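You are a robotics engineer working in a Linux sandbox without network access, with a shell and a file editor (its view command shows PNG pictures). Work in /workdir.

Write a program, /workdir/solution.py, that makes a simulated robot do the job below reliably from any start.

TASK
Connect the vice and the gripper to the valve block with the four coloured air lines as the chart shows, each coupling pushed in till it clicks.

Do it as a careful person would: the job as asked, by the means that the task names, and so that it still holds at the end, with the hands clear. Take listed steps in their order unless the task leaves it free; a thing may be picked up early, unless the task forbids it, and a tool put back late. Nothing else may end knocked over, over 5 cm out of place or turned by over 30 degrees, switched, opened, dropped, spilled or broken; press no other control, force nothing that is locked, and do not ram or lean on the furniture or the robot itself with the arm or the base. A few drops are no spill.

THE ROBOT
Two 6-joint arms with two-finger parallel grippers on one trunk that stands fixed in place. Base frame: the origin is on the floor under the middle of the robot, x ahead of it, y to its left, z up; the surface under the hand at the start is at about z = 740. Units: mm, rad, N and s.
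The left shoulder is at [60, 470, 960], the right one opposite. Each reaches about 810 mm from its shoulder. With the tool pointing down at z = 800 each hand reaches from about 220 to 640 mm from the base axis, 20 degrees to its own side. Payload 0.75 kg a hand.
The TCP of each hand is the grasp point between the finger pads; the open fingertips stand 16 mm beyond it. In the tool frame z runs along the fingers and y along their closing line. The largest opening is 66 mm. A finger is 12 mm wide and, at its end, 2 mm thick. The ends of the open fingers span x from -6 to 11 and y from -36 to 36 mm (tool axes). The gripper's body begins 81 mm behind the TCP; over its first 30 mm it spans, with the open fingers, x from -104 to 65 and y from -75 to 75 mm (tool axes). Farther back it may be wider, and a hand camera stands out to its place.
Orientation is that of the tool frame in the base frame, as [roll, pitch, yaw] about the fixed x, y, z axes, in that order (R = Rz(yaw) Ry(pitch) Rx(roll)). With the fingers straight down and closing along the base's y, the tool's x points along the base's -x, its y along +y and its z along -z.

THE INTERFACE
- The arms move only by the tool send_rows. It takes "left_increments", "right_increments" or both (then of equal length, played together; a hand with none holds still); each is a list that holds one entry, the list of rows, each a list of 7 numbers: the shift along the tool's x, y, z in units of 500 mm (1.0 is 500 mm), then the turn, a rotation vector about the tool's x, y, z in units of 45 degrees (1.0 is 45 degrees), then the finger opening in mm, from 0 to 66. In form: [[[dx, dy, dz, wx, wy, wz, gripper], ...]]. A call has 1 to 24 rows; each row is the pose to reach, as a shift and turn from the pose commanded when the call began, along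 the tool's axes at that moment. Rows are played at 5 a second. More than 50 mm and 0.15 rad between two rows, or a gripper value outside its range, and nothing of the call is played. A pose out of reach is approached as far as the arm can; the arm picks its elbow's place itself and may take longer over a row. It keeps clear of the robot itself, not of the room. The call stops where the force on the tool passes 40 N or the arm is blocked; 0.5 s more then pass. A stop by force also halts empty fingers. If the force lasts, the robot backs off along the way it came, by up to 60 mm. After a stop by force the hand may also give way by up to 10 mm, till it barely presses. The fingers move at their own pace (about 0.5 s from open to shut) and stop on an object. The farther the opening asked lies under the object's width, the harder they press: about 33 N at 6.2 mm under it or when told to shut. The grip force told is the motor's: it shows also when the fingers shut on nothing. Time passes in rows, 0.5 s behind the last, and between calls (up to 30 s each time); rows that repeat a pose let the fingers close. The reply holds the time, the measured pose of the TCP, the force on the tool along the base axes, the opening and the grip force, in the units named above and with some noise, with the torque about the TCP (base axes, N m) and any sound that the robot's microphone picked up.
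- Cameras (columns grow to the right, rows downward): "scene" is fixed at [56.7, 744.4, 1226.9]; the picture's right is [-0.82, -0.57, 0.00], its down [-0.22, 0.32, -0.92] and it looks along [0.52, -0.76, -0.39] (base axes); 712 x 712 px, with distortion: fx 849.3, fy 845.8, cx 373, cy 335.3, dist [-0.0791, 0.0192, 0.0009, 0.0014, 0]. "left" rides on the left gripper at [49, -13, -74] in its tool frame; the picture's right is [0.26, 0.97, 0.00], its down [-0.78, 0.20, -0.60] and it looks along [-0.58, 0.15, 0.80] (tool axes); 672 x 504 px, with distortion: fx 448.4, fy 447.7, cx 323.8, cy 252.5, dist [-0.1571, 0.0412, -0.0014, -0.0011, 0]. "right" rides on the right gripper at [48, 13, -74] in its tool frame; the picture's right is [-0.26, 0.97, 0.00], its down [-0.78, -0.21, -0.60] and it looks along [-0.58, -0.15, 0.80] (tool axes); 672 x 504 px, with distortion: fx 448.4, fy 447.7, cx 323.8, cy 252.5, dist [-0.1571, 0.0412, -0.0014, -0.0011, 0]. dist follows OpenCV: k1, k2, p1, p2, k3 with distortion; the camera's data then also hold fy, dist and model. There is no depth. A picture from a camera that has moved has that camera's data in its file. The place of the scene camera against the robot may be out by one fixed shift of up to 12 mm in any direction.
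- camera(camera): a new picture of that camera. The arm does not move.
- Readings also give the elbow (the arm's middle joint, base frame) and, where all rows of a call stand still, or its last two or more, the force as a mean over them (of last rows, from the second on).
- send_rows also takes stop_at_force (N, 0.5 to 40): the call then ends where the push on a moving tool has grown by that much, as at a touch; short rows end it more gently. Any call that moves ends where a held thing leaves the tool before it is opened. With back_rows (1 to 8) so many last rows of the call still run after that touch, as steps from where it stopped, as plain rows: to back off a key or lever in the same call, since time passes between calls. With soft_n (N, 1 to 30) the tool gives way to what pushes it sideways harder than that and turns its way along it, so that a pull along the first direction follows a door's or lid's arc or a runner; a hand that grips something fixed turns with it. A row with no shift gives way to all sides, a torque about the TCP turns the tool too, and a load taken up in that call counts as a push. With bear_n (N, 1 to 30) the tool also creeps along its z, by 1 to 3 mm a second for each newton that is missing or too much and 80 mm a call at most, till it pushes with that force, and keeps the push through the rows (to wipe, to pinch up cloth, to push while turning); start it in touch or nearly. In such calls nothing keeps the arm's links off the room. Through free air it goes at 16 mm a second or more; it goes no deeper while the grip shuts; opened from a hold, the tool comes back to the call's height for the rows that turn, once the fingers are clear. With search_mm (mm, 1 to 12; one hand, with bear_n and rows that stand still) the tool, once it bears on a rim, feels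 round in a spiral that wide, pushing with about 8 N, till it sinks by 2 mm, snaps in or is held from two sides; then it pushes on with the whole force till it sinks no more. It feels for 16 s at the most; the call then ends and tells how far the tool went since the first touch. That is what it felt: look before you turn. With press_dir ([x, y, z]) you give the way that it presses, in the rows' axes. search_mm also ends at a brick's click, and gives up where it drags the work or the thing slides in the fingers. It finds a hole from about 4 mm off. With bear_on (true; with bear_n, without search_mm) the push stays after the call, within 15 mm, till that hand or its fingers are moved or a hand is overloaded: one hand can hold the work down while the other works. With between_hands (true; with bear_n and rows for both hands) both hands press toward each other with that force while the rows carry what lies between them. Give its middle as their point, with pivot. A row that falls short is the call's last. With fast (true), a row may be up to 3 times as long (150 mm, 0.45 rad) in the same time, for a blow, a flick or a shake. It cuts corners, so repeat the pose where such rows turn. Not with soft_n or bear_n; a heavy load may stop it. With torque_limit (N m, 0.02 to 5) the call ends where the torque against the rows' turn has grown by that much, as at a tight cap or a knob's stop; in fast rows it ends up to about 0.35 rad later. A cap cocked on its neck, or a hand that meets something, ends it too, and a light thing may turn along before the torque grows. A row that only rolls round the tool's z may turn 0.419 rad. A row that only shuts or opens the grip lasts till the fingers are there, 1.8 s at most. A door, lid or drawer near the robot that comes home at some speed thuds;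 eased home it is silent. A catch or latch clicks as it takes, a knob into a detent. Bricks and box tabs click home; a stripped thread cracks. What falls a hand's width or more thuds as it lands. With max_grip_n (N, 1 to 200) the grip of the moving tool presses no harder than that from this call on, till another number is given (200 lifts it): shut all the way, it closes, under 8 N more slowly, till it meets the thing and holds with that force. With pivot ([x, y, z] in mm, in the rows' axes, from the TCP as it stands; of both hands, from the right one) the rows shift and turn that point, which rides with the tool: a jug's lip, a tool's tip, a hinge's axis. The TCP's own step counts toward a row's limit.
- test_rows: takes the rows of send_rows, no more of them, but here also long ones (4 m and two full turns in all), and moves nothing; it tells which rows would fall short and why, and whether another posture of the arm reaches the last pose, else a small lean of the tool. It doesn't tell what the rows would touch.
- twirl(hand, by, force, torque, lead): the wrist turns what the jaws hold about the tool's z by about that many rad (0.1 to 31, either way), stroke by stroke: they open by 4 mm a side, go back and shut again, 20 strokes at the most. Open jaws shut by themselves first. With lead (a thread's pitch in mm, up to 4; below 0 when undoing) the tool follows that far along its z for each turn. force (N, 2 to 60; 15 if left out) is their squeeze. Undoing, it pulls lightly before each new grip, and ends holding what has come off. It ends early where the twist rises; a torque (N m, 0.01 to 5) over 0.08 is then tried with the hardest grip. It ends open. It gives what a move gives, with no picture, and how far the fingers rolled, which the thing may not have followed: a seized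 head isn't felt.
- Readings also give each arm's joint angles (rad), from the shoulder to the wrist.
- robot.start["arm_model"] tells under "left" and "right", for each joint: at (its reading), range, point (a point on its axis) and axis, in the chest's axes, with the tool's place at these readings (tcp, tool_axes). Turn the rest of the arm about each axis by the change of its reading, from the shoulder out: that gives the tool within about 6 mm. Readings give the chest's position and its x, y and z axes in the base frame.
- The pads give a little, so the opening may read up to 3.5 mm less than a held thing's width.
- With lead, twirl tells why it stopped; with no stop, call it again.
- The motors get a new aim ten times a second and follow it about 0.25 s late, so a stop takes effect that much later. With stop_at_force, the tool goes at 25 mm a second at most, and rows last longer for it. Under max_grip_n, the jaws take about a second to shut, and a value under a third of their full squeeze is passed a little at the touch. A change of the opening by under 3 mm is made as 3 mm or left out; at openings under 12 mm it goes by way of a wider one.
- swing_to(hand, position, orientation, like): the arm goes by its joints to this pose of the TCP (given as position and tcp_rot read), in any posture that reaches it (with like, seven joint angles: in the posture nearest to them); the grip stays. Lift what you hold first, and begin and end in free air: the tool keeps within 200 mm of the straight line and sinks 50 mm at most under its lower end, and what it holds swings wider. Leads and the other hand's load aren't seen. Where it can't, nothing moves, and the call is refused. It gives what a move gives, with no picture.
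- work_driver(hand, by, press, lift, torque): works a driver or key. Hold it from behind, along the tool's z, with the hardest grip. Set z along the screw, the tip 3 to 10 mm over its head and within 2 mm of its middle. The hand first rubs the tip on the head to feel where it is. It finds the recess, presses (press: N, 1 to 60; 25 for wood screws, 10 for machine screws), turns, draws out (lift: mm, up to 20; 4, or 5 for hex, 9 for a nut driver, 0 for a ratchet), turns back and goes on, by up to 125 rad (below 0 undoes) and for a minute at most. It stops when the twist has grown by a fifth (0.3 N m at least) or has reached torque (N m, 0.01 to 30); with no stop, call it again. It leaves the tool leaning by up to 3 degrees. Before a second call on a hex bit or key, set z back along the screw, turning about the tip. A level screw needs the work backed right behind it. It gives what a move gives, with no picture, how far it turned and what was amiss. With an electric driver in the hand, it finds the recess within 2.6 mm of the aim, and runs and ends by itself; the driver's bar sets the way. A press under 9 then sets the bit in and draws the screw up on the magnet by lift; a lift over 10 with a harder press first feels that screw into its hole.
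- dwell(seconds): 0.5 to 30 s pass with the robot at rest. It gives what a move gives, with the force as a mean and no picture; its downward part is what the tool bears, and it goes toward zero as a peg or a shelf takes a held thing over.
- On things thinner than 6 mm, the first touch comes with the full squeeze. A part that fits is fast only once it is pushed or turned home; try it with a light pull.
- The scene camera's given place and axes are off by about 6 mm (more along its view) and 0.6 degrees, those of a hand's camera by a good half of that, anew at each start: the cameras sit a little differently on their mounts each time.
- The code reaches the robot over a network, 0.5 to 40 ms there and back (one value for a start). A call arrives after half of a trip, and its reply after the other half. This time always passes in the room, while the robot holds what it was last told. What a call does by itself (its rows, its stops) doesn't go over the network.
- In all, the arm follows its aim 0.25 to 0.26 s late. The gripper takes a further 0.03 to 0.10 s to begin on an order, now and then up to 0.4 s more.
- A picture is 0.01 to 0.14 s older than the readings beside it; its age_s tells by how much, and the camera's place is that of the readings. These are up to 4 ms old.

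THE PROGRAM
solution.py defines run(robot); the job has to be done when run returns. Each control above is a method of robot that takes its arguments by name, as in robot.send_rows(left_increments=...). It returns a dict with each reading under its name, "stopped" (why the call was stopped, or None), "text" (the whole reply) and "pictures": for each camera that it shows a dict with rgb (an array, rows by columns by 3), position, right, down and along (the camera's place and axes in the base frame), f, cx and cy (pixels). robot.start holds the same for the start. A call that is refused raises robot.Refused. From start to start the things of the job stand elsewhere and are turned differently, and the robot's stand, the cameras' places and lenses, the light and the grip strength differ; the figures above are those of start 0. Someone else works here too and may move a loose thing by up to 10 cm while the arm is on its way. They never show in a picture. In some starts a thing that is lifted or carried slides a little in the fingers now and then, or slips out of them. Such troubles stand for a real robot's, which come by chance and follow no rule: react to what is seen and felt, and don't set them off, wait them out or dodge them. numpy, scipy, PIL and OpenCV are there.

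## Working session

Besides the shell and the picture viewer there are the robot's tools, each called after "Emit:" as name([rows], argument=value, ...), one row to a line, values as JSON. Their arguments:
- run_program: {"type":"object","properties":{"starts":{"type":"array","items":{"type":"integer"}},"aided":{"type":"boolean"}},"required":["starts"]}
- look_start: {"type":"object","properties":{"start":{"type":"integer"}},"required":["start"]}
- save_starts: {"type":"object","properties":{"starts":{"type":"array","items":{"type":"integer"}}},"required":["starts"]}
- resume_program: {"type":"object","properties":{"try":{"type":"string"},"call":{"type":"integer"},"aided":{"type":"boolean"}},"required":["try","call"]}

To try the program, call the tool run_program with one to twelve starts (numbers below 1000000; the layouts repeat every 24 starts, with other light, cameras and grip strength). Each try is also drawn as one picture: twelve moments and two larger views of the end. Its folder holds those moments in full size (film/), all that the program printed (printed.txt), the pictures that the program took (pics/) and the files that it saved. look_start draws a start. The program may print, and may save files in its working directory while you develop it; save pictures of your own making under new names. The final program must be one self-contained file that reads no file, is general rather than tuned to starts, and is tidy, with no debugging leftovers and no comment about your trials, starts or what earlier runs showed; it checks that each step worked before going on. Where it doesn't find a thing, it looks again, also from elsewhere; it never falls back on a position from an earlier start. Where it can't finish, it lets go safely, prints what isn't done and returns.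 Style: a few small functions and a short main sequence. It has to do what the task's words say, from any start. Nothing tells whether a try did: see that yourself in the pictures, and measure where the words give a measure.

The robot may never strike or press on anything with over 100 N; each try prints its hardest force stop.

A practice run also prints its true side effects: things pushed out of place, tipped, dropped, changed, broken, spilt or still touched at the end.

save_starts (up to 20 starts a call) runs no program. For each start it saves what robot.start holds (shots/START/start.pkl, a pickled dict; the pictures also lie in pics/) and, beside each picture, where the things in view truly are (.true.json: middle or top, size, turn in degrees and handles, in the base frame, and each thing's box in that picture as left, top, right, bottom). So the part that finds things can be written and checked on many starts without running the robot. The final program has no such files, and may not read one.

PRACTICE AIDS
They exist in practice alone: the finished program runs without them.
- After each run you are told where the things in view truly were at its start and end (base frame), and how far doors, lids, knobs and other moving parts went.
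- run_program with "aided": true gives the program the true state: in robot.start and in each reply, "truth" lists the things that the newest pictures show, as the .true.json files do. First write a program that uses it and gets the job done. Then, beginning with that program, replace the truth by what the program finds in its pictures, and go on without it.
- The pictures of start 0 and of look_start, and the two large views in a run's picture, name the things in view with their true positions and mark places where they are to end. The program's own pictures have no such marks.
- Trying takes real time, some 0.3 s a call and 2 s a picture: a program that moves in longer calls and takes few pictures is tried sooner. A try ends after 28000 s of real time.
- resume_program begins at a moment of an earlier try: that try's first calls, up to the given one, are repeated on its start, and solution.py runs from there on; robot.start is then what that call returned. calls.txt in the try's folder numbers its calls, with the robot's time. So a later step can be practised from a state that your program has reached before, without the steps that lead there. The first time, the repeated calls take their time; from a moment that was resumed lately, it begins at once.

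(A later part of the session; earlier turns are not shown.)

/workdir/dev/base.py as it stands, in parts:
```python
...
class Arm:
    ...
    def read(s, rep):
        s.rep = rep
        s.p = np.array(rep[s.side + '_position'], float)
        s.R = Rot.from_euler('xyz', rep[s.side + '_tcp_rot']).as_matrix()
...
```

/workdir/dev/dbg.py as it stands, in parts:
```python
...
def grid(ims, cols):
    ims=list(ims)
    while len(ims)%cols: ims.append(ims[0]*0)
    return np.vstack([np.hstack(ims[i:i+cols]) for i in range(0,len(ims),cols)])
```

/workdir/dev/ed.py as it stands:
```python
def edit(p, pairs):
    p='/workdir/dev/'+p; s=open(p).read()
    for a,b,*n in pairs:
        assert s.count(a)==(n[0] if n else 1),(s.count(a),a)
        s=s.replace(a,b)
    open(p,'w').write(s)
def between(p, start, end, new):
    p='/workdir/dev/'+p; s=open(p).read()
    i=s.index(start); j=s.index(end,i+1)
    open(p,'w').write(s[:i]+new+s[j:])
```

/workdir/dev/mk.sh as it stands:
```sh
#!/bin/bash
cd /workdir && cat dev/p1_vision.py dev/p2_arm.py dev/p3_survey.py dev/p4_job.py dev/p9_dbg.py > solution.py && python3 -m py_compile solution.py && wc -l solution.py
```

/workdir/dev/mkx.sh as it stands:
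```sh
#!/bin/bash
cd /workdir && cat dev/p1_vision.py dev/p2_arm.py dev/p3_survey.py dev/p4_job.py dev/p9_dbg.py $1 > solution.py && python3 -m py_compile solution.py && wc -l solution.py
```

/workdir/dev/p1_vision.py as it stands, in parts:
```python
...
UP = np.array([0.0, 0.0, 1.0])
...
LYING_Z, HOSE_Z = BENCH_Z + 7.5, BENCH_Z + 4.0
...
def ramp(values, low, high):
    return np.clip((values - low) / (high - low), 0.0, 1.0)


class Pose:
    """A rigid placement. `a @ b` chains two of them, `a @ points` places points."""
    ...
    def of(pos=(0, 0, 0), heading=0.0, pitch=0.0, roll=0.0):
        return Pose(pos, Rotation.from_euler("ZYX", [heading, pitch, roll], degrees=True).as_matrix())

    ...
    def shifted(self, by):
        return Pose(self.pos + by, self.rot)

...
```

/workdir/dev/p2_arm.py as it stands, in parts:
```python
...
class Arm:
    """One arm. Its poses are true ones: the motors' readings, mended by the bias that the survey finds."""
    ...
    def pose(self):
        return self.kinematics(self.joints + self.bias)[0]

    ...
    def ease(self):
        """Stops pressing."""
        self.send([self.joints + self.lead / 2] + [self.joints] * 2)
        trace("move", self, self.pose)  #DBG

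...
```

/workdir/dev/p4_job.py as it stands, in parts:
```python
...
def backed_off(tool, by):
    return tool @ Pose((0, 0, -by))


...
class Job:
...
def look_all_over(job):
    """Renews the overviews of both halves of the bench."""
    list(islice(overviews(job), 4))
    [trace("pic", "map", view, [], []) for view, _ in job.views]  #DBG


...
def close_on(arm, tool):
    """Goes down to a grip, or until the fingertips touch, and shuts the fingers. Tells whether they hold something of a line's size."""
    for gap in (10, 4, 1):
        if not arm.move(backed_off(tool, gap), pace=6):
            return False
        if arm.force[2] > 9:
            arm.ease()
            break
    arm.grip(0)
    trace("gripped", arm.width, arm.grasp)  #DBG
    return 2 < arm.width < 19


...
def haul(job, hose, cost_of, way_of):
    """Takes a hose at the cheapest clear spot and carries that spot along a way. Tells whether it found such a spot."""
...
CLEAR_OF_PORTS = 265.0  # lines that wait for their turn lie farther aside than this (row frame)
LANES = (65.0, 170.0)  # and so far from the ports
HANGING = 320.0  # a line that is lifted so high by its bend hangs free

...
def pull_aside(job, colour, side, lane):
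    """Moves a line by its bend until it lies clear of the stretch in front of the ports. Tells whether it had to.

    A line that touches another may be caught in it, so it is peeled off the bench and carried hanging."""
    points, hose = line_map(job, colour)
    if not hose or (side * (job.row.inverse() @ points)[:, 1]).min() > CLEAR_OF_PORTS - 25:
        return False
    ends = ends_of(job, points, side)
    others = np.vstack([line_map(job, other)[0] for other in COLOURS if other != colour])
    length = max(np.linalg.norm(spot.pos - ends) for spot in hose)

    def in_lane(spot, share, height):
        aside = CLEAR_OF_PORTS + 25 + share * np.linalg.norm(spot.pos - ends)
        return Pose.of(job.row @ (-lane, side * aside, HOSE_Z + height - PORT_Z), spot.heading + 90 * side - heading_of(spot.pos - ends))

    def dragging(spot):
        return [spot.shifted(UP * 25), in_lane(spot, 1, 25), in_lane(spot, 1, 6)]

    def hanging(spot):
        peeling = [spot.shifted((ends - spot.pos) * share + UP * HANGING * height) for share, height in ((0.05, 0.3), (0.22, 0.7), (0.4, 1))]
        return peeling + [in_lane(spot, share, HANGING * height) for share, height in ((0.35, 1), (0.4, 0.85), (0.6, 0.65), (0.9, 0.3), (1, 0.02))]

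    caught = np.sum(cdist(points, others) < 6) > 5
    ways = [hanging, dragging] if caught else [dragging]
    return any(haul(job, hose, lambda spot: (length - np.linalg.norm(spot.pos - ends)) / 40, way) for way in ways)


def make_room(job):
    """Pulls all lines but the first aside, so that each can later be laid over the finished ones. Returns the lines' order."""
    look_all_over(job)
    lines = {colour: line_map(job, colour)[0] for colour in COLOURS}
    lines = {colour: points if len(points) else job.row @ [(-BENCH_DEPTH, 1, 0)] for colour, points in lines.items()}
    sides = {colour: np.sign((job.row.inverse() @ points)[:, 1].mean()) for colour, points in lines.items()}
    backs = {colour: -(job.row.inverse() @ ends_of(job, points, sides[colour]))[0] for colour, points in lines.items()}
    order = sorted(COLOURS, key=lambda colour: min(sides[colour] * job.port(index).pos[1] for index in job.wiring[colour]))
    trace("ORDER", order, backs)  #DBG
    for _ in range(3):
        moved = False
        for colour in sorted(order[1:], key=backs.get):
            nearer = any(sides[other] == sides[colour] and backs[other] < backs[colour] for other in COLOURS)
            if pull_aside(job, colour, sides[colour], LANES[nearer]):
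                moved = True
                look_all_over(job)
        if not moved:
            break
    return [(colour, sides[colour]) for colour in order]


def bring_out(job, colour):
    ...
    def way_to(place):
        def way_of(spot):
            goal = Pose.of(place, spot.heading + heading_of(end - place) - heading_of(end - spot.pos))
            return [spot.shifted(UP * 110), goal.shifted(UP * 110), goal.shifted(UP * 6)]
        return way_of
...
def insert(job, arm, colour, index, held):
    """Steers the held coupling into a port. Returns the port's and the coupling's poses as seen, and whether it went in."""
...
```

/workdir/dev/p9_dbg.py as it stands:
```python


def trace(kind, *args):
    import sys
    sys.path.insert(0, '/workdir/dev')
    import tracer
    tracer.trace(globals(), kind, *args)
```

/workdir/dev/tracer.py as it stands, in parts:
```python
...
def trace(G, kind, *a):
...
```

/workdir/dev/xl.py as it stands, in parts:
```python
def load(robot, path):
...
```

View /workdir/v/a.png

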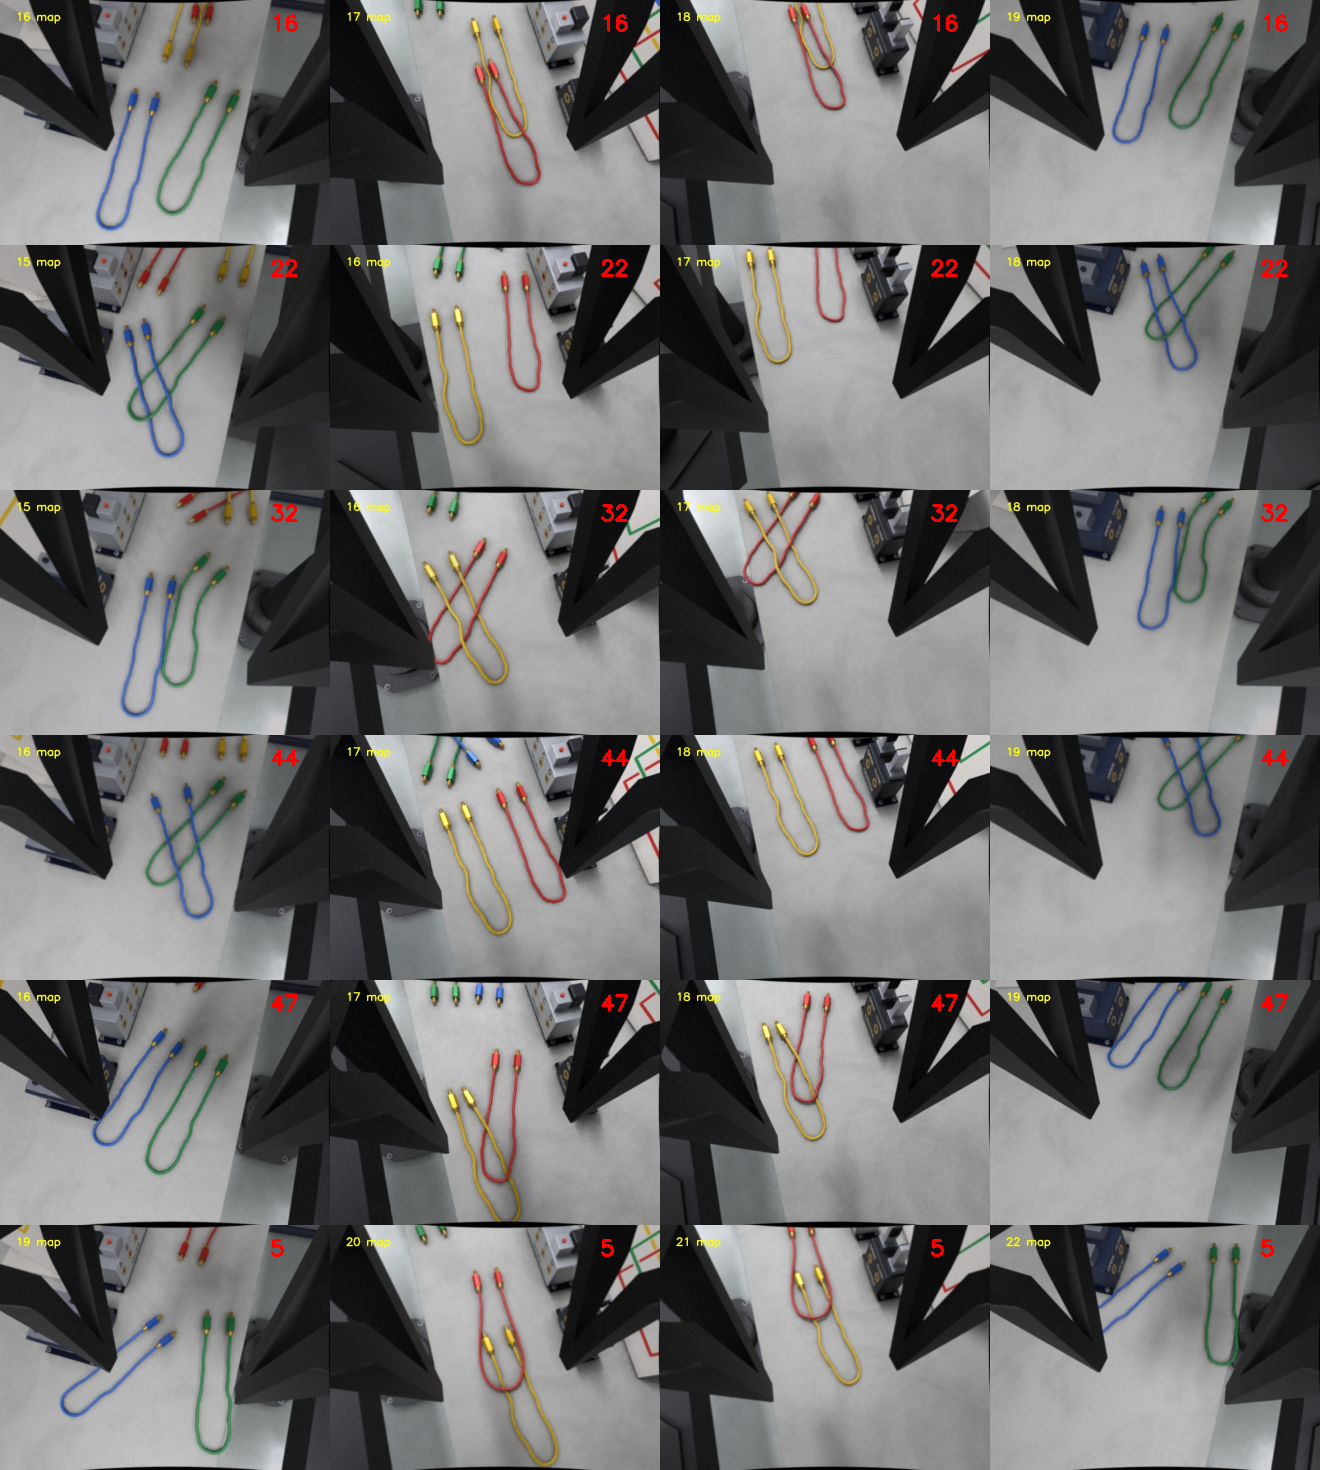

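```bash
cd /workdir && cat dev/xl.py dev/resume.py dev/ed.py; ls runs/029_start44/state runs/029_start22/state runs/029_start47/state runs/029_start16/state runs/029_start32/state runs/029_start5/state; python3 - <<'E'
import pickle
st=pickle.load(open('/workdir/shots/0/start.pkl','rb'))
print(st['arm_model']['left']['range'])
E
```

```text
def load(robot, path):
    import pickle, sys
    sys.path.insert(0, '/workdir/dev')
    import tracer
    st = pickle.load(open(path, 'rb'))
    arms = [Arm(robot, "left"), Arm(robot, "right")]
    for arm, d in zip(arms, st['arms']): arm.__dict__.update(d); arm.lead = np.zeros(6)
    job = Job(arms, Pose(*st['row']), st['wiring'])
    job.seated = st['seated']
    return job


def run(robot):
    import pickle, sys
    sys.path.insert(0, '/workdir/dev')
    import tracer
    st = pickle.load(open(open('/workdir/dev/resume.txt').read().strip(), 'rb'))
    tracer.CALLS[0] = st['call']; tracer.ORDER[:] = st['order']
    arms = [Arm(robot, "left"), Arm(robot, "right")]
    for arm, d in zip(arms, st['arms']): arm.__dict__.update(d)
    job = Job(arms, Pose(*st['row']), st['wiring'])
    job.seated, job.last_arm = st['seated'], arms[st['last']]
    order = st['order'] or make_room(job)
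    trace("order", order)
    for colour, side in order * 2:
        connect_line(job, colour, side)
    for arm in arms:
        park(arm)
    print('missing', [name for index, name in enumerate(PORTS) if index not in job.seated])
def edit(p, pairs):
    p='/workdir/dev/'+p; s=open(p).read()
    for a,b,*n in pairs:
        assert s.count(a)==(n[0] if n else 1),(s.count(a),a)
        s=s.replace(a,b)
    open(p,'w').write(s)
def between(p, start, end, new):
    p='/workdir/dev/'+p; s=open(p).read()
    i=s.index(start); j=s.index(end,i+1)
    open(p,'w').write(s[:i]+new+s[j:])
runs/029_start16/state:
35.pkl

runs/029_start22/state:
33.pkl

runs/029_start32/state:
33.pkl

runs/029_start44/state:
35.pkl

runs/029_start47/state:
35.pkl

runs/029_start5/state:
44.pkl
[[-3.05433, 3.05433], [-1.81514, 1.22173], [0.0, 0.0], [0.03491, 3.10669], [-3.05433, 3.05433], [-1.8326, 2.19911], [-3.05433, 3.05433]]
```

```bash
cd /workdir && python3 - <<'E'
import sys; sys.path.insert(0,'/workdir/dev')
from ed import *
between('p4_job.py','    def dragging(spot):','def make_room', '''    def dragging(spot):
        return [spot.shifted(UP * 25), in_lane(spot, 1, 25), in_lane(spot, 1, 10)]

    def hanging(spot):
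        way = [spot.shifted((ends - spot.pos) * share + UP * height) for share, height in ((0.05, 100), (0.22, 220), (0.4, 320))]
        way += [in_lane(spot, share, height) for share, height in ((0.1, 320), (0.1, 270), (0.45, 210), (0.75, 130), (1, 35), (1.1, 10))]
        return [Pose(pose.pos, Pose.of(roll=side * TILT * ramp(pose.pos[2] - HOSE_Z, 10, 250)).rot @ pose.rot) for pose in way]

    outline = cv2.convexHull(points[:, :2].astype(np.float32))
    crossed = sum(cv2.pointPolygonTest(outline, point[:2], True) > 10 for point in others) > 10
    ways = [hanging, dragging] if crossed else [dragging]
    return any(haul(job, hose, lambda spot: (length - np.linalg.norm(spot.pos - ends)) / 40, way) for way in ways)


''')
edit('p4_job.py',[('HANGING = 320.0  # a line that is lifted so high by its bend hangs free','TILT = 45.0  # how far the hand rolls along with a line that swings down')])
E
cat > dev/x8.py <<'E'

exec(open('/workdir/dev/xl.py').read())
def run(robot):
    global TILT
    path, colour, side, lane, TILT = open('/workdir/dev/x8.txt').read().split()
    TILT = float(TILT)
    job = load(robot, path)
    look_all_over(job)
    plain = Arm.move
    def move(self, *targets, pace=30.0):
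        if len(targets) < 6:
            return plain(self, *targets, pace=pace)
        for t in targets:
            plain(self, t, pace=pace)
            trace('joints', np.degrees(self.joints).round())
            robot.camera(camera='scene')
        return True
    Arm.move = move
    pull_aside(job, colour, int(side), float(lane))
    look_all_over(job)
E
echo "/workdir/runs/029_start44/state/35.pkl blue 1 65 45" > dev/x8.txt; dev/mkx.sh dev/x8.py
```

```text
1331 solution.py
```

Emit:
resume_program(try="029_start44", call=35)

```text
start 44: the program ran to its end; ended at 147 s after 48 calls; force stops 0; side effects: none; picture: runs/030_start44/film.png
truly, at the start (base frame, mm): blue air line middle [375.0, 188.0, 747.0]; blue coupling middle [412.0, 44.0, 748.0], turned -125.0 degrees; blue coupling middle [475.0, 82.0, 748.0], turned -56.0 degrees; yellow air line middle [359.0, -222.0, 744.0]; yellow coupling middle [318.0, -84.0, 747.0], turned 47.0 degrees; yellow coupling middle [366.0, -78.0, 747.0], turned 120.0 degrees; red air line middle [486.0, -203.0, 744.0]; red coupling middle [447.0, -65.0, 747.0], turned 102.0 degrees; red coupling middle [495.0, -60.0, 747.0], turned 99.0 degrees; green air line middle [391.0, 151.0, 745.0]; green coupling middle [306.0, 33.0, 748.0], turned -118.0 degrees; green coupling middle [354.0, 13.0, 747.0], turned 44.0 degrees
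truly, at the end (base frame, mm): blue air line middle [483.0, 462.0, 745.0]; blue coupling middle [453.0, 318.0, 747.0], turned 3.0 degrees; blue coupling middle [554.0, 325.0, 747.0], turned 17.0 degrees; yellow air line middle [359.0, -222.0, 744.0]; yellow coupling middle [318.0, -84.0, 747.0], turned 47.0 degrees; yellow coupling middle [366.0, -78.0, 747.0], turned 120.0 degrees; red air line middle [486.0, -203.0, 744.0]; red coupling middle [447.0, -65.0, 747.0], turned 102.0 degrees; red coupling middle [495.0, -60.0, 747.0], turned 99.0 degrees; green air line middle [393.0, 173.0, 745.0]; green coupling middle [347.0, 41.0, 747.0], turned 30.0 degrees; green coupling middle [369.0, 35.0, 749.0], turned -94.0 degrees
```

```bash
cd /workdir && grep -n "HAUL" -A32 runs/030_start44/log.txt | cut -c1-220; cat > dev/sc.py <<'E'
import cv2,glob,sys
sys.path.insert(0,'/workdir/dev'); import dbg
d='/workdir/runs/'+sys.argv[1]
fs=sorted(glob.glob(d+'/pics/*scene.png'))[-9:]
ims=[cv2.resize(cv2.imread(f),(380,380),interpolation=cv2.INTER_AREA) for f in fs]
for f in sorted(glob.glob(d+'/dbg/*.jpg'))[-4:][:0] + [sorted(glob.glob(d+'/dbg/*.jpg'))[k] for k in (-4,-2,-1)]:
    ims.append(cv2.resize(cv2.imread(f),(380,380),interpolation=cv2.INTER_AREA))
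cv2.imwrite('/workdir/v/a.png',dbg.grid(ims,4))
E
python3 dev/sc.py 030_start44
```

```text
11:HAUL 0.11 left [331.9 283.6 755.1] hpr[-168.8   18.  -180. ] 9 [484.4 563.7 765.1] hpr[168.9  18.  180. ]
12-    mv l t=93.3 [318. 281. 868.] [11.  0. 18.] err [2.3 0.3 1.9] 0.6 F[ 0.9 -1.   3.8] w27.9
13-    mv l t=95.6 [325. 282. 776.] [11.  0. 18.] err [-0.9 -0.8  0.2] 0.3 F[-3.4  3.4  2.8] w27.9
14-    mv l t=96.9 [329. 283. 765.] [11.  0. 18.] err [ 0.1 -0.4  0.4] 0.1 F[-5.2  2.2  3.2] w27.9
15-    mv l t=98.0 [331. 283. 759.] [11.  0. 18.] err [ 0.7 -0.5  1.1] 0.5 F[-7.3  4.1  9.1] w28.3
16-    mv l t=99.1 [331. 283. 760.] [11. -0. 18.] err [0. 0. 0.] 0.0 F[-3.1  0.5  1.6] w28.1
17-gripped 4.8 33.3
18-    mv l t=102.6 [337. 269. 855.] [12. 17. 21.] err [ 0.3  0.3 -1.2] 0.3 F[ 0.4  0.5 -4.8] w4.8
19-joints [ 52.  14. 120. -37.  56.  80.]
20-    mv l t=105.1 [353. 225. 972.] [14. 38. 27.] err [ 0.5 -0.1 -3.3] 0.8 F[-4.3  7.6 -0.8] w4.8
21-joints [ 59.  22.  91. -42.  97.  67.]
22-    mv l t=107.5 [ 371.  182. 1072.] [16. 44. 29.] err [-1.4  1.1  1.2] 0.3 F[-5.6  9.6 -3.6] w4.8
23-joints [ 61.  30.  60. -50. 119.  50.]
24-    mv l t=110.5 [ 482.  301. 1072.] [-16.  44.   7.] err [-1.9 -1.4 -2.6] 0.8 F[-7.4  6.3 -5.2] w4.8
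25-joints [ 40.  22.  69. -48.  99.  16.]
26-    mv l t=112.0 [ 482.  301. 1022.] [-16.  44.   7.] err [ 2.8 -0.5  1.3] 0.3 F[ 0.3 -0.6  2.7] w4.8
27-joints [ 40.  24.  76. -48.  93.  22.]
28-    mv l t=114.4 [483. 391. 963.] [-14.  37.  10.] err [1.  0.6 2.5] 0.5 F[ 8.4 -5.4 -0.4] w4.8
29-joints [ 28.  14.  98. -45.  71.  24.]
30-    mv l t=116.8 [483. 470. 884.] [-12.  22.  13.] err [-0.7  1.4 -0.9] 0.1 F[ 1.  -0.6  3.2] w4.8
31-joints [ 10.  13. 113. -36.  44.  15.]
32-    mv l t=119.2 [484. 537. 790.] [-11.   5.  17.] err [ 0.8 -1.8 -1.7] 0.6 F[-7.3 -1.2  1. ] w4.8
33-joints [ -9.  25. 116.   2.  23. -29.]
34-    mv l t=120.5 [484. 564. 765.] [-11.   0.  18.] err [-1.4 -3.  -0.2] 0.4 F[-6.9 -2.7  3.7] w4.8
35-joints [-15.  29. 114.  17.  23. -47.]
36-    mv l t=123.4 [470. 566. 808.] [-11.  -0.  18.] err [1.5 1.2 0.1] 0.1 F[ 6.1  1.5 -5.6] w27.7
37-    mv l t=129.4 [ 362.  245. 1063.] [-89.   0. -24.] err [-1.2  1.3 -5.2] 1.3 F[-5.3  7.  -3.6] w65.7
38-    mv l t=133.3 [ 290.  380. 1010.] [-40.   0.  -0.] err [-0.5 -2.2  4.4] 0.8 F[ 6.1 -2.6  2.6] w65.7
39-    mv r t=137.0 [ 357. -255. 1063.] [ 87.   0. -24.] err [ 1.7 -0.5 -5.1] 0.7 F[-5.4 -5.3 -4.2] w65.9
40-    mv r t=139.4 [ 355. -425. 1063.] [ 87.   0. -24.] err [-0.6  0.6  1.1] 0.6 F[7.5 3.3 3.3] w65.9
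41-    mv r t=143.0 [ 290. -380. 1010.] [40.  0. -0.] err [-0.3 -0.6  1.2] 0.6 F[6.3 1.4 1.5] w65.9
42-    mv l t=146.8 [ 364.  415. 1063.] [-89.   0. -24.] err [ 0.5  2.2 -4.6] 0.9 F[-5.9  3.3 -3.6] w65.7
43-  pic 5 map
```

View /workdir/v/a.png

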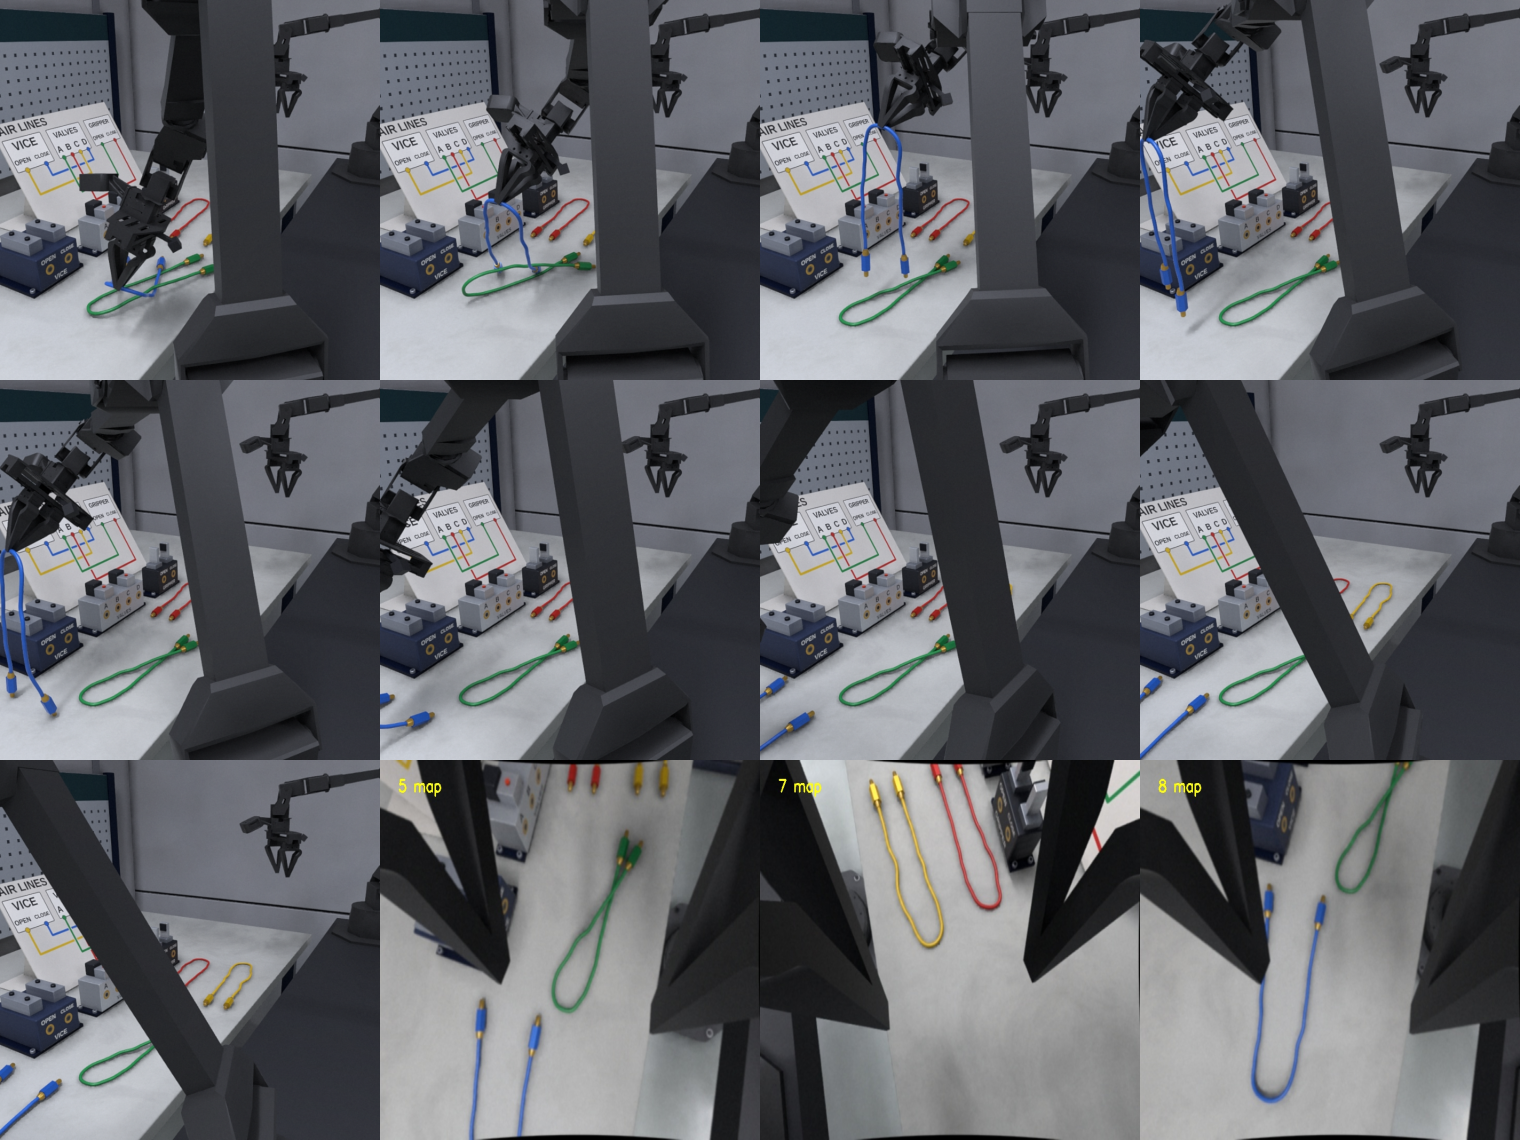

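```bash
cd /workdir && grep -n "passed its limit" -B7 -A2 runs/029_start47/log.txt | cut -c1-250 | head -40; cat dev/gf.py; for d in runs/028_*; do echo $d; grep -h "passed its limit\|blocked" -B1 $d/log.txt | cut -c1-170; done | head -70
```

```text
81-    mv l t=136.7 [ 290.  380. 1010.] [-40.   0.  -0.] err [-0.4  0.4  2.8] 0.9 F[ 5.1 -2.7  3.5] w66.0
82-    mv r t=141.4 [ 351. -324.  868.] [-35.   0.  18.] err [-0.1 -1.2 -2.9] 0.7 F[-4.1 -3.5  0.1] w28.1
83-    mv r t=143.7 [ 357. -328.  776.] [-35.   0.  18.] err [1.6 1.7 0.9] 0.3 F[-3.8 -2.4  3.4] w28.1
84-    mv r t=145.0 [ 360. -330.  765.] [-35.   0.  18.] err [-1.  -1.9 -0.7] 0.2 F[-0.9  1.1  3.2] w28.1
85-    mv r t=145.9 [ 361. -331.  759.] [-35.   0.  18.] err [0.2 1.1 1.5] 0.1 F[-6.3 -2.   6.1] w27.9
86-    mv r t=146.9 [ 362. -332.  756.] [-35.   0.  18.] err [0.  1.8 4. ] 0.6 F[-10.7  -0.9  24.2] w27.0
87-    mv r t=148.0 [ 362. -330.  760.] [-35.   0.  18.] err [0. 0. 0.] 0.0 F[-2.3  2.8 11. ] w27.5
88:    mv r t=148.7 [ 362. -331.  760.] [-35.   0.  19.] err [0. 0. 0.] 0.0 F[-1.  -1.2  0.5] w7.7 stopped in row 1 (right hand): the force on the tool passed its limit at 40 N (the readings are from after the stop); the commanded pose is now the mea
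89-gripped 7.7 0.0
90-    mv r t=164.2 [ 487. -535.  762.] [-14.   0.  18.] err [-2.9  4.2 -1.7] 0.7 F[-12.1   1.2  13.1] w4.6
import sys,re,glob
for d in sorted(glob.glob(f'/workdir/runs/{sys.argv[1]}')):
    L=open(d+'/log.txt').read().split('\n'); out=[]; kind=''
    for i,l in enumerate(L):
        if l.startswith('HAUL'): kind='H'
        if l.startswith('grip '): kind='c' if 'True' in l else 'n'
        if l.startswith('CONFIRM'): kind='k'
        if l.startswith('gripped'):
            m=re.search(r'err \[(.*?)\].*F\[(.*?)\]',L[i-1])
            out.append(f"{kind}:e{float(m.group(1).split()[2]):.1f}/F{float(m.group(2).split()[2]):.0f}/w{float(l.split()[1]):.0f}")
    print(d.split('/')[-1],' '.join(out))
runs/028_start16
tip 5 [ 0.8  1.7 -3.2]
    mv l t=723.8 [524.  65. 791.] [ 1. -6. 12.] err [0. 0. 0.] 0.0 F[-8.6  7.5  1.4] w15.4 stopped in row 3 (left hand): the force on the tool passed its limit at 40 N (t
--
gripped 5.5 32.6
    mv l t=1422.8 [467. 430. 887.] [-102.  -24.   18.] err [ -15.4 -376.7  -62.4] 134.3 F[-3.   6.7 -2.5] w5.8 stopped in row 12 (left hand): the force on the tool passed
--
gripped 3.8 32.7
    mv l t=1948.8 [466. 411. 887.] [75. 24. 18.] err [   6.7 -349.8  -69.3] 136.4 F[ 3.4 -4.  -4.5] w3.8 stopped in row 10 (left hand): the force on the tool passed its l
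runs/028_start17
runs/028_start19
runs/028_start22
    mv l t=262.5 [331. 117. 760.] [-109.   12.   18.] err [0.6 1.2 2.8] 0.2 F[-8.  11.2 15.2] w28.7
    mv l t=263.6 [331. 115. 756.] [-109.   12.   18.] err [0.  3.1 7.3] 0.4 F[-2.1  2.   5.8] w28.4 stopped in row 3 (left hand): the force on the tool passed its limit a
--
    mv l t=278.2 [334. 129. 761.] [-109.   12.   18.] err [-1.4  1.   2.5] 0.2 F[-6.9  8.   9.9] w28.4
    mv l t=279.5 [335. 127. 756.] [-109.   12.   18.] err [-1.7  2.9  7. ] 0.4 F[-1.3  1.9  5.9] w28.4 stopped in row 3 (left hand): the force on the tool passed its limi
--
    mv l t=325.0 [332. 118. 760.] [-105.   12.   18.] err [-0.4  0.4  3.4] 0.1 F[-5.7  8.8 12.1] w28.4
    mv l t=326.2 [332. 116. 755.] [-105.   12.   18.] err [-0.9  2.1  7.9] 0.3 F[-2.1  2.7  6.9] w28.7 stopped in row 3 (left hand): the force on the tool passed its limi
--
    mv l t=340.4 [335. 131. 762.] [-105.   12.   18.] err [0.3 0.6 1.5] 0.3 F[-6.3 10.3 12.5] w28.4
    mv l t=341.8 [336. 129. 757.] [-105.   12.   18.] err [0.  2.3 6.1] 0.3 F[-1.6  2.   5. ] w28.4 stopped in row 3 (left hand): the force on the tool passed its limit a
--
    mv l t=356.2 [332. 118. 760.] [-105.   12.   18.] err [-0.3  1.4  3.5] 0.3 F[-10.2  14.7  18.7] w29.0
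    mv l t=357.3 [333. 117. 755.] [-105.   12.   18.] err [-1.1  3.2  8. ] 0.1 F[-2.4  2.   6.5] w28.4 stopped in row 3 (left hand): the force on the tool passed its limi
--
    mv l t=371.6 [335. 130. 760.] [-105.   12.   18.] err [-1.6  0.1  3.1] 0.4 F[-8.4 10.8 14.4] w28.7
    mv l t=372.7 [336. 128. 755.] [-105.   12.   18.] err [-2.   1.7  7.6] 0.4 F[-1.7  1.6  7.2] w28.7 stopped in row 3 (left hand): the force on the tool passed its limi
runs/028_start32
tip [ 1.7 -8.2 -7.3]
    mv r t=1161.5 [515. -77. 788.] [ 0. 11.  3.] err [0. 0. 0.] 0.0 F[-9.3 -4.2  0.5] w15.2 stopped in row 2 (right hand): the force on the tool passed its limit at 40 N 
runs/028_start38
    mv r t=145.9 [ 299. -334.  759.] [-9.  0. 18.] err [0. 0. 0.] 0.0 F[-12.5  -2.2  20.1] w29.1
    mv r t=146.7 [ 299. -336.  759.] [-9.  0. 18.] err [0. 0. 0.] 0.0 F[-2.1 -2.1  1.1] w19.3 stopped in row 1 (right hand): the force on the tool passed its limit at 40 
runs/028_start44
    mv l t=199.4 [379. 515. 761.] [51.  0. 18.] err [-0.9  0.4  0.2] 0.4 F[-12.   -3.6  15.4] w4.0
    mv l t=200.2 [372. 521. 762.] [51.  2. 18.] err [0. 0. 0.] 0.0 F[-1.7 -0.5  7.9] w18.7 stopped in row 1 (left hand): the force on the tool passed its limit at 52 N (t
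--
put 0.42 [436.9 214.2 748.5] hpr[-0.6  0.  -0. ]
    mv l t=336.8 [455. 208. 833.] [-180.  -24.   18.] err [  19.6 -226.   -32.8] 168.4 F[-5.3  7.  -4.9] w4.8 stopped in row 2 (left hand): the force on the tool passed i
--
  pic 46 lying [524.7 -40.6 746.4] hpr[24.7 -1.7  0. ] 1.0
    mv r t=360.4 [508. -43. 768.] [ 25. -12.  25.] err [-11.4  13.3  18.5] 1.8 F[-5.3 -3.1  9.4] w26.9 stopped in row 6 (right hand): the force on the tool passed its lim
--
gripped 13.4 33.4
    mv l t=428.8 [501. -32. 851.] [ 24. -24.  18.] err [ -9.4  10.5 -63.3] 5.0 F[ 0.   0.5 -0.4] w13.4 stopped in row 9 (left hand): the force on the tool passed its limi
--
put 0.31 [454.  -66.  748.5] hpr[-0.6  0.   0. ]
    mv r t=736.8 [402. -70. 831.] [-1.  0. 25.] err [ 42.   93.2 -26.9] 37.2 F[-7.5 -9.4  0.4] w16.8 stopped in row 2 (right hand): the force on the tool passed its limit
runs/028_start47
```

```bash
cd /workdir && python3 - <<'E'
import sys; sys.path.insert(0,'/workdir/dev')
from ed import *
edit('p4_job.py',[('TILT = 45.0','TILT = 40.0'),('LANES = (65.0, 170.0)','LANES = (80.0, 180.0)'),
('(0.05, 100), (0.22, 220), (0.4, 320))','(0.05, 100), (0.2, 220), (0.33, 320))'),
('''        if arm.force[2] > 9:
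            arm.ease()
''','''        if arm.force[2] > 9:
            arm.move(backed_off(arm.pose, 0.8))
'''),('goal.shifted(UP * 6)]','goal.shifted(UP * 10)]'),
("A line that touches another may be caught in it, so it is peeled off the bench and carried hanging.","A line that crosses another may be caught in it, so it is peeled off the bench and carried hanging."),
])
E
dev/mk.sh
```

```text
1311 solution.py
```

Emit:
run_program(starts=[40,56,68,46,71,29,26,43])

```text
start 40: the program ran to its end; ended at 881 s after 524 calls; force stops 1, the hardest at 40 N; side effects: none; picture: runs/031_start40/film.png
truly, at the start (base frame, mm): blue air line middle [475.0, 300.0, 744.0]; blue coupling middle [455.0, 157.0, 747.0], turned 66.0 degrees; blue coupling middle [503.0, 159.0, 747.0], turned 105.0 degrees; yellow air line middle [436.0, -106.0, 744.0]; yellow coupling middle [413.0, 37.0, 747.0], turned 36.0 degrees; yellow coupling middle [462.0, 35.0, 747.0], turned 115.0 degrees; red air line middle [424.0, -211.0, 745.0]; red coupling middle [395.0, -72.0, 747.0], turned 5.0 degrees; red coupling middle [426.0, -68.0, 747.0], turned -77.0 degrees; green air line middle [356.0, 248.0, 744.0]; green coupling middle [302.0, 114.0, 747.0], turned 96.0 degrees; green coupling middle [349.0, 104.0, 747.0], turned 65.0 degrees
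truly, at the end (base frame, mm): blue air line middle [403.0, 57.0, 763.0]; blue coupling middle [533.0, -60.0, 782.0], turned -102.0 degrees; blue coupling middle [533.0, 176.0, 782.0], turned 90.0 degrees; yellow air line middle [430.0, 100.0, 785.0]; yellow coupling middle [533.0, 224.0, 782.0], turned 89.0 degrees; yellow coupling middle [533.0, -20.0, 782.0], turned -88.0 degrees; red air line middle [404.0, -103.0, 768.0]; red coupling middle [533.0, 20.0, 782.0], turned -90.0 degrees; red coupling middle [533.0, -224.0, 782.0], turned 84.0 degrees; green air line middle [404.0, -59.0, 762.0]; green coupling middle [533.0, -176.0, 782.0], turned 93.0 degrees; green coupling middle [533.0, 60.0, 782.0], turned 90.0 degrees
All eight couplings clicked home.

start 56: the program ran to its end; ended at 1428 s after 822 calls; force stops 2, the hardest at 42 N; side effects: none; picture: runs/031_start56/film.png
truly, at the start (base frame, mm): blue air line middle [431.0, 375.0, 744.0]; blue coupling middle [422.0, 231.0, 747.0], turned 71.0 degrees; blue coupling middle [470.0, 236.0, 747.0], turned 109.0 degrees; yellow air line middle [353.0, -106.0, 747.0]; yellow coupling middle [298.0, 27.0, 748.0], turned -95.0 degrees; yellow coupling middle [349.0, 38.0, 748.0], turned -98.0 degrees; red air line middle [337.0, -66.0, 745.0]; red coupling middle [409.0, 59.0, 747.0], turned 24.0 degrees; red coupling middle [449.0, 25.0, 748.0], turned -129.0 degrees; green air line middle [374.0, 308.0, 744.0]; green coupling middle [333.0, 183.0, 747.0], turned 26.0 degrees; green coupling middle [376.0, 162.0, 747.0], turned 83.0 degrees
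truly, at the end (base frame, mm): blue air line middle [406.0, 170.0, 781.0]; blue coupling middle [533.0, 40.0, 782.0], turned 91.0 degrees; blue coupling middle [533.0, 276.0, 782.0], turned 90.0 degrees; yellow air line middle [424.0, 223.0, 783.0]; yellow coupling middle [533.0, 324.0, 782.0], turned 91.0 degrees; yellow coupling middle [533.0, 80.0, 782.0], turned -91.0 degrees; red air line middle [514.0, -15.0, 770.0]; red coupling middle [533.0, -124.0, 782.0], turned -91.0 degrees; red coupling middle [533.0, 120.0, 782.0], turned 90.0 degrees; green air line middle [406.0, 30.0, 764.0]; green coupling middle [533.0, -76.0, 782.0], turned -90.0 degrees; green coupling middle [533.0, 160.0, 782.0], turned 91.0 degrees
All eight couplings clicked home.

start 68: the program ran to its end; ended at 3977 s after 2080 calls; force stops 5, the hardest at 46 N; side effects: none; picture: runs/031_start68/film.png
truly, at the start (base frame, mm): blue air line middle [375.0, 188.0, 747.0]; blue coupling middle [412.0, 45.0, 748.0], turned -125.0 degrees; blue coupling middle [474.0, 82.0, 748.0], turned -56.0 degrees; yellow air line middle [359.0, -222.0, 744.0]; yellow coupling middle [318.0, -84.0, 747.0], turned 47.0 degrees; yellow coupling middle [366.0, -78.0, 747.0], turned 121.0 degrees; red air line middle [486.0, -203.0, 744.0]; red coupling middle [448.0, -65.0, 747.0], turned 102.0 degrees; red coupling middle [495.0, -60.0, 747.0], turned 99.0 degrees; green air line middle [391.0, 151.0, 745.0]; green coupling middle [306.0, 33.0, 748.0], turned -118.0 degrees; green coupling middle [354.0, 13.0, 747.0], turned 44.0 degrees; air line chart middle [796.0, -117.0, 873.0], turned -89.0 degrees
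truly, at the end (base frame, mm): blue air line middle [403.0, 55.0, 764.0]; blue coupling middle [533.0, -60.0, 782.0], turned 91.0 degrees; blue coupling middle [533.0, 176.0, 782.0], turned 91.0 degrees; yellow air line middle [437.0, 124.0, 768.0]; yellow coupling middle [529.0, 225.0, 782.0], turned -92.0 degrees; red air line middle [405.0, -100.0, 766.0]; red coupling middle [533.0, -224.0, 782.0], turned 89.0 degrees; green air line middle [425.0, -58.0, 768.0]; green coupling middle [533.0, -176.0, 782.0], turned 89.0 degrees; green coupling middle [533.0, 60.0, 782.0], turned -87.0 degrees
Not connected: vice OPEN

start 46: the program ran to its end; ended at 954 s after 557 calls; force stops 3, the hardest at 56 N; side effects: none; picture: runs/031_start46/film.png
truly, at the start (base frame, mm): blue air line middle [369.0, 150.0, 748.0]; blue coupling middle [428.0, 17.0, 748.0], turned -60.0 degrees; blue coupling middle [461.0, 41.0, 748.0], turned -59.0 degrees; yellow air line middle [271.0, -293.0, 744.0]; yellow coupling middle [302.0, -152.0, 747.0], turned 111.0 degrees; red air line middle [420.0, -235.0, 744.0]; red coupling middle [421.0, -91.0, 747.0], turned 86.0 degrees; red coupling middle [468.0, -100.0, 747.0], turned 83.0 degrees; green air line middle [360.0, 99.0, 745.0]; green coupling middle [284.0, -24.0, 747.0], turned -17.0 degrees; green coupling middle [329.0, -40.0, 747.0], turned -15.0 degrees
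truly, at the end (base frame, mm): blue air line middle [373.0, -43.0, 764.0]; blue coupling middle [483.0, 76.0, 782.0], turned 94.0 degrees; blue coupling middle [483.0, -160.0, 782.0], turned -93.0 degrees; yellow air line middle [354.0, 2.0, 764.0]; yellow coupling middle [483.0, 124.0, 782.0], turned -89.0 degrees; yellow coupling middle [483.0, -120.0, 782.0], turned 86.0 degrees; red air line middle [355.0, -197.0, 765.0]; red coupling middle [483.0, -80.0, 782.0], turned 91.0 degrees; red coupling middle [483.0, -324.0, 782.0], turned 89.0 degrees; green air line middle [371.0, -160.0, 769.0]; green coupling middle [483.0, -276.0, 782.0], turned 89.0 degrees; green coupling middle [483.0, -40.0, 782.0], turned 89.0 degrees
All eight couplings clicked home.

start 71: the program ran to its end; ended at 1051 s after 602 calls; force stops 0; side effects: none; picture: runs/031_start71/film.png
truly, at the start (base frame, mm): blue air line middle [496.0, 200.0, 744.0]; blue coupling middle [431.0, 73.0, 747.0], turned 59.0 degrees; blue coupling middle [476.0, 56.0, 747.0], turned 61.0 degrees; yellow air line middle [351.0, -303.0, 745.0]; yellow coupling middle [315.0, -162.0, 747.0], turned 43.0 degrees; yellow coupling middle [347.0, -163.0, 748.0], turned -75.0 degrees; red air line middle [394.0, -236.0, 745.0]; red coupling middle [423.0, -97.0, 747.0], turned -18.0 degrees; red coupling middle [469.0, -111.0, 747.0], turned -7.0 degrees; green air line middle [386.0, 223.0, 744.0]; green coupling middle [332.0, 90.0, 747.0], turned 95.0 degrees; green coupling middle [379.0, 79.0, 747.0], turned 64.0 degrees
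truly, at the end (base frame, mm): blue air line middle [403.0, 55.0, 762.0]; blue coupling middle [533.0, -60.0, 782.0], turned -87.0 degrees; blue coupling middle [533.0, 176.0, 782.0], turned 98.0 degrees; yellow air line middle [404.0, 98.0, 765.0]; yellow coupling middle [533.0, 224.0, 782.0], turned -32.0 degrees; yellow coupling middle [533.0, -20.0, 782.0], turned 90.0 degrees; red air line middle [404.0, -103.0, 767.0]; red coupling middle [533.0, 20.0, 782.0], turned -89.0 degrees; red coupling middle [533.0, -224.0, 782.0], turned -91.0 degrees; green air line middle [404.0, -57.0, 760.0]; green coupling middle [533.0, -176.0, 782.0], turned -91.0 degrees; green coupling middle [533.0, 60.0, 782.0], turned -92.0 degrees
All eight couplings clicked home.

start 29: the program ran to its end; ended at 2052 s after 1129 calls; force stops 13, the hardest at 48 N; side effects: none; picture: runs/031_start29/film.png
truly, at the start (base frame, mm): blue air line middle [523.0, 277.0, 744.0]; blue coupling middle [424.0, 173.0, 747.0], turned 46.0 degrees; blue coupling middle [463.0, 145.0, 747.0], turned 45.0 degrees; yellow air line middle [422.0, -314.0, 744.0]; yellow coupling middle [384.0, -175.0, 747.0], turned 42.0 degrees; yellow coupling middle [431.0, -170.0, 747.0], turned 118.0 degrees; red air line middle [407.0, -174.0, 746.0]; red coupling middle [397.0, -33.0, 747.0], turned 38.0 degrees; red coupling middle [445.0, -36.0, 747.0], turned 99.0 degrees; green air line middle [305.0, 253.0, 744.0]; green coupling middle [306.0, 110.0, 747.0], turned 125.0 degrees; green coupling middle [353.0, 118.0, 747.0], turned 88.0 degrees
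truly, at the end (base frame, mm): blue air line middle [436.0, 54.0, 776.0]; blue coupling middle [533.0, -60.0, 782.0], turned -88.0 degrees; blue coupling middle [531.0, 176.0, 782.0], turned 90.0 degrees; yellow air line middle [385.0, 176.0, 779.0]; yellow coupling middle [293.0, 234.0, 750.0], turned -128.0 degrees; yellow coupling middle [531.0, 224.0, 782.0], turned -89.0 degrees; red air line middle [429.0, -43.0, 779.0]; red coupling middle [511.0, 112.0, 752.0], turned 152.0 degrees; red coupling middle [531.0, -223.0, 782.0], turned 89.0 degrees; green air line middle [406.0, -57.0, 763.0]; green coupling middle [533.0, -176.0, 782.0], turned -92.0 degrees; green coupling middle [533.0, 60.0, 782.0], turned -93.0 degrees
A move was refused: row 11 steps farther than a row can; nothing moved
Not connected: valve C

start 26: the program ran to its end; ended at 977 s after 566 calls; force stops 1, the hardest at 51 N; side effects: none; picture: runs/031_start26/film.png
truly, at the start (base frame, mm): blue air line middle [351.0, 301.0, 744.0]; blue coupling middle [401.0, 165.0, 747.0], turned -30.0 degrees; blue coupling middle [443.0, 190.0, 747.0], turned 150.0 degrees; yellow air line middle [322.0, -242.0, 744.0]; yellow coupling middle [270.0, -107.0, 747.0], turned 51.0 degrees; yellow coupling middle [317.0, -98.0, 747.0], turned 125.0 degrees; red air line middle [462.0, -189.0, 744.0]; red coupling middle [404.0, -60.0, 747.0], turned 107.0 degrees; red coupling middle [449.0, -44.0, 747.0], turned 115.0 degrees; green air line middle [393.0, 215.0, 750.0]; green coupling middle [344.0, 80.0, 747.0], turned 20.0 degrees; green coupling middle [392.0, 75.0, 747.0], turned -30.0 degrees
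truly, at the end (base frame, mm): blue air line middle [353.0, 103.0, 766.0]; blue coupling middle [483.0, -10.0, 782.0], turned 91.0 degrees; blue coupling middle [483.0, 226.0, 782.0], turned 91.0 degrees; yellow air line middle [354.0, 153.0, 765.0]; yellow coupling middle [483.0, 274.0, 782.0], turned -70.0 degrees; yellow coupling middle [483.0, 30.0, 782.0], turned 88.0 degrees; red air line middle [355.0, -48.0, 765.0]; red coupling middle [483.0, 70.0, 782.0], turned -85.0 degrees; red coupling middle [483.0, -174.0, 782.0], turned 74.0 degrees; green air line middle [353.0, -4.0, 766.0]; green coupling middle [483.0, -126.0, 782.0], turned -100.0 degrees; green coupling middle [483.0, 110.0, 782.0], turned -91.0 degrees
All eight couplings clicked home.

start 43: the program ran to its end; ended at 917 s after 544 calls; force stops 0; side effects: none; picture: runs/031_start43/film.png
truly, at the start (base frame, mm): blue air line middle [420.0, 272.0, 745.0]; blue coupling middle [418.0, 132.0, 747.0], turned -138.0 degrees; blue coupling middle [454.0, 135.0, 749.0], turned -71.0 degrees; yellow air line middle [384.0, -111.0, 744.0]; yellow coupling middle [378.0, 33.0, 747.0], turned 22.0 degrees; yellow coupling middle [425.0, 28.0, 747.0], turned 113.0 degrees; red air line middle [397.0, -212.0, 747.0]; red coupling middle [348.0, -77.0, 748.0], turned -80.0 degrees; red coupling middle [393.0, -68.0, 748.0], turned -80.0 degrees; green air line middle [296.0, 213.0, 744.0]; green coupling middle [262.0, 71.0, 747.0], turned 71.0 degrees; green coupling middle [309.0, 72.0, 747.0], turned 97.0 degrees
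truly, at the end (base frame, mm): blue air line middle [370.0, 56.0, 768.0]; blue coupling middle [483.0, -60.0, 782.0], turned 90.0 degrees; blue coupling middle [483.0, 175.0, 782.0], turned 92.0 degrees; yellow air line middle [418.0, 127.0, 768.0]; yellow coupling middle [483.0, 224.0, 782.0], turned 89.0 degrees; yellow coupling middle [483.0, -20.0, 782.0], turned -90.0 degrees; red air line middle [355.0, -101.0, 767.0]; red coupling middle [483.0, 20.0, 782.0], turned 92.0 degrees; red coupling middle [483.0, -224.0, 782.0], turned 89.0 degrees; green air line middle [354.0, -58.0, 762.0]; green coupling middle [483.0, -176.0, 782.0], turned -89.0 degrees; green coupling middle [483.0, 60.0, 782.0], turned 91.0 degrees
All eight couplings clicked home.
```

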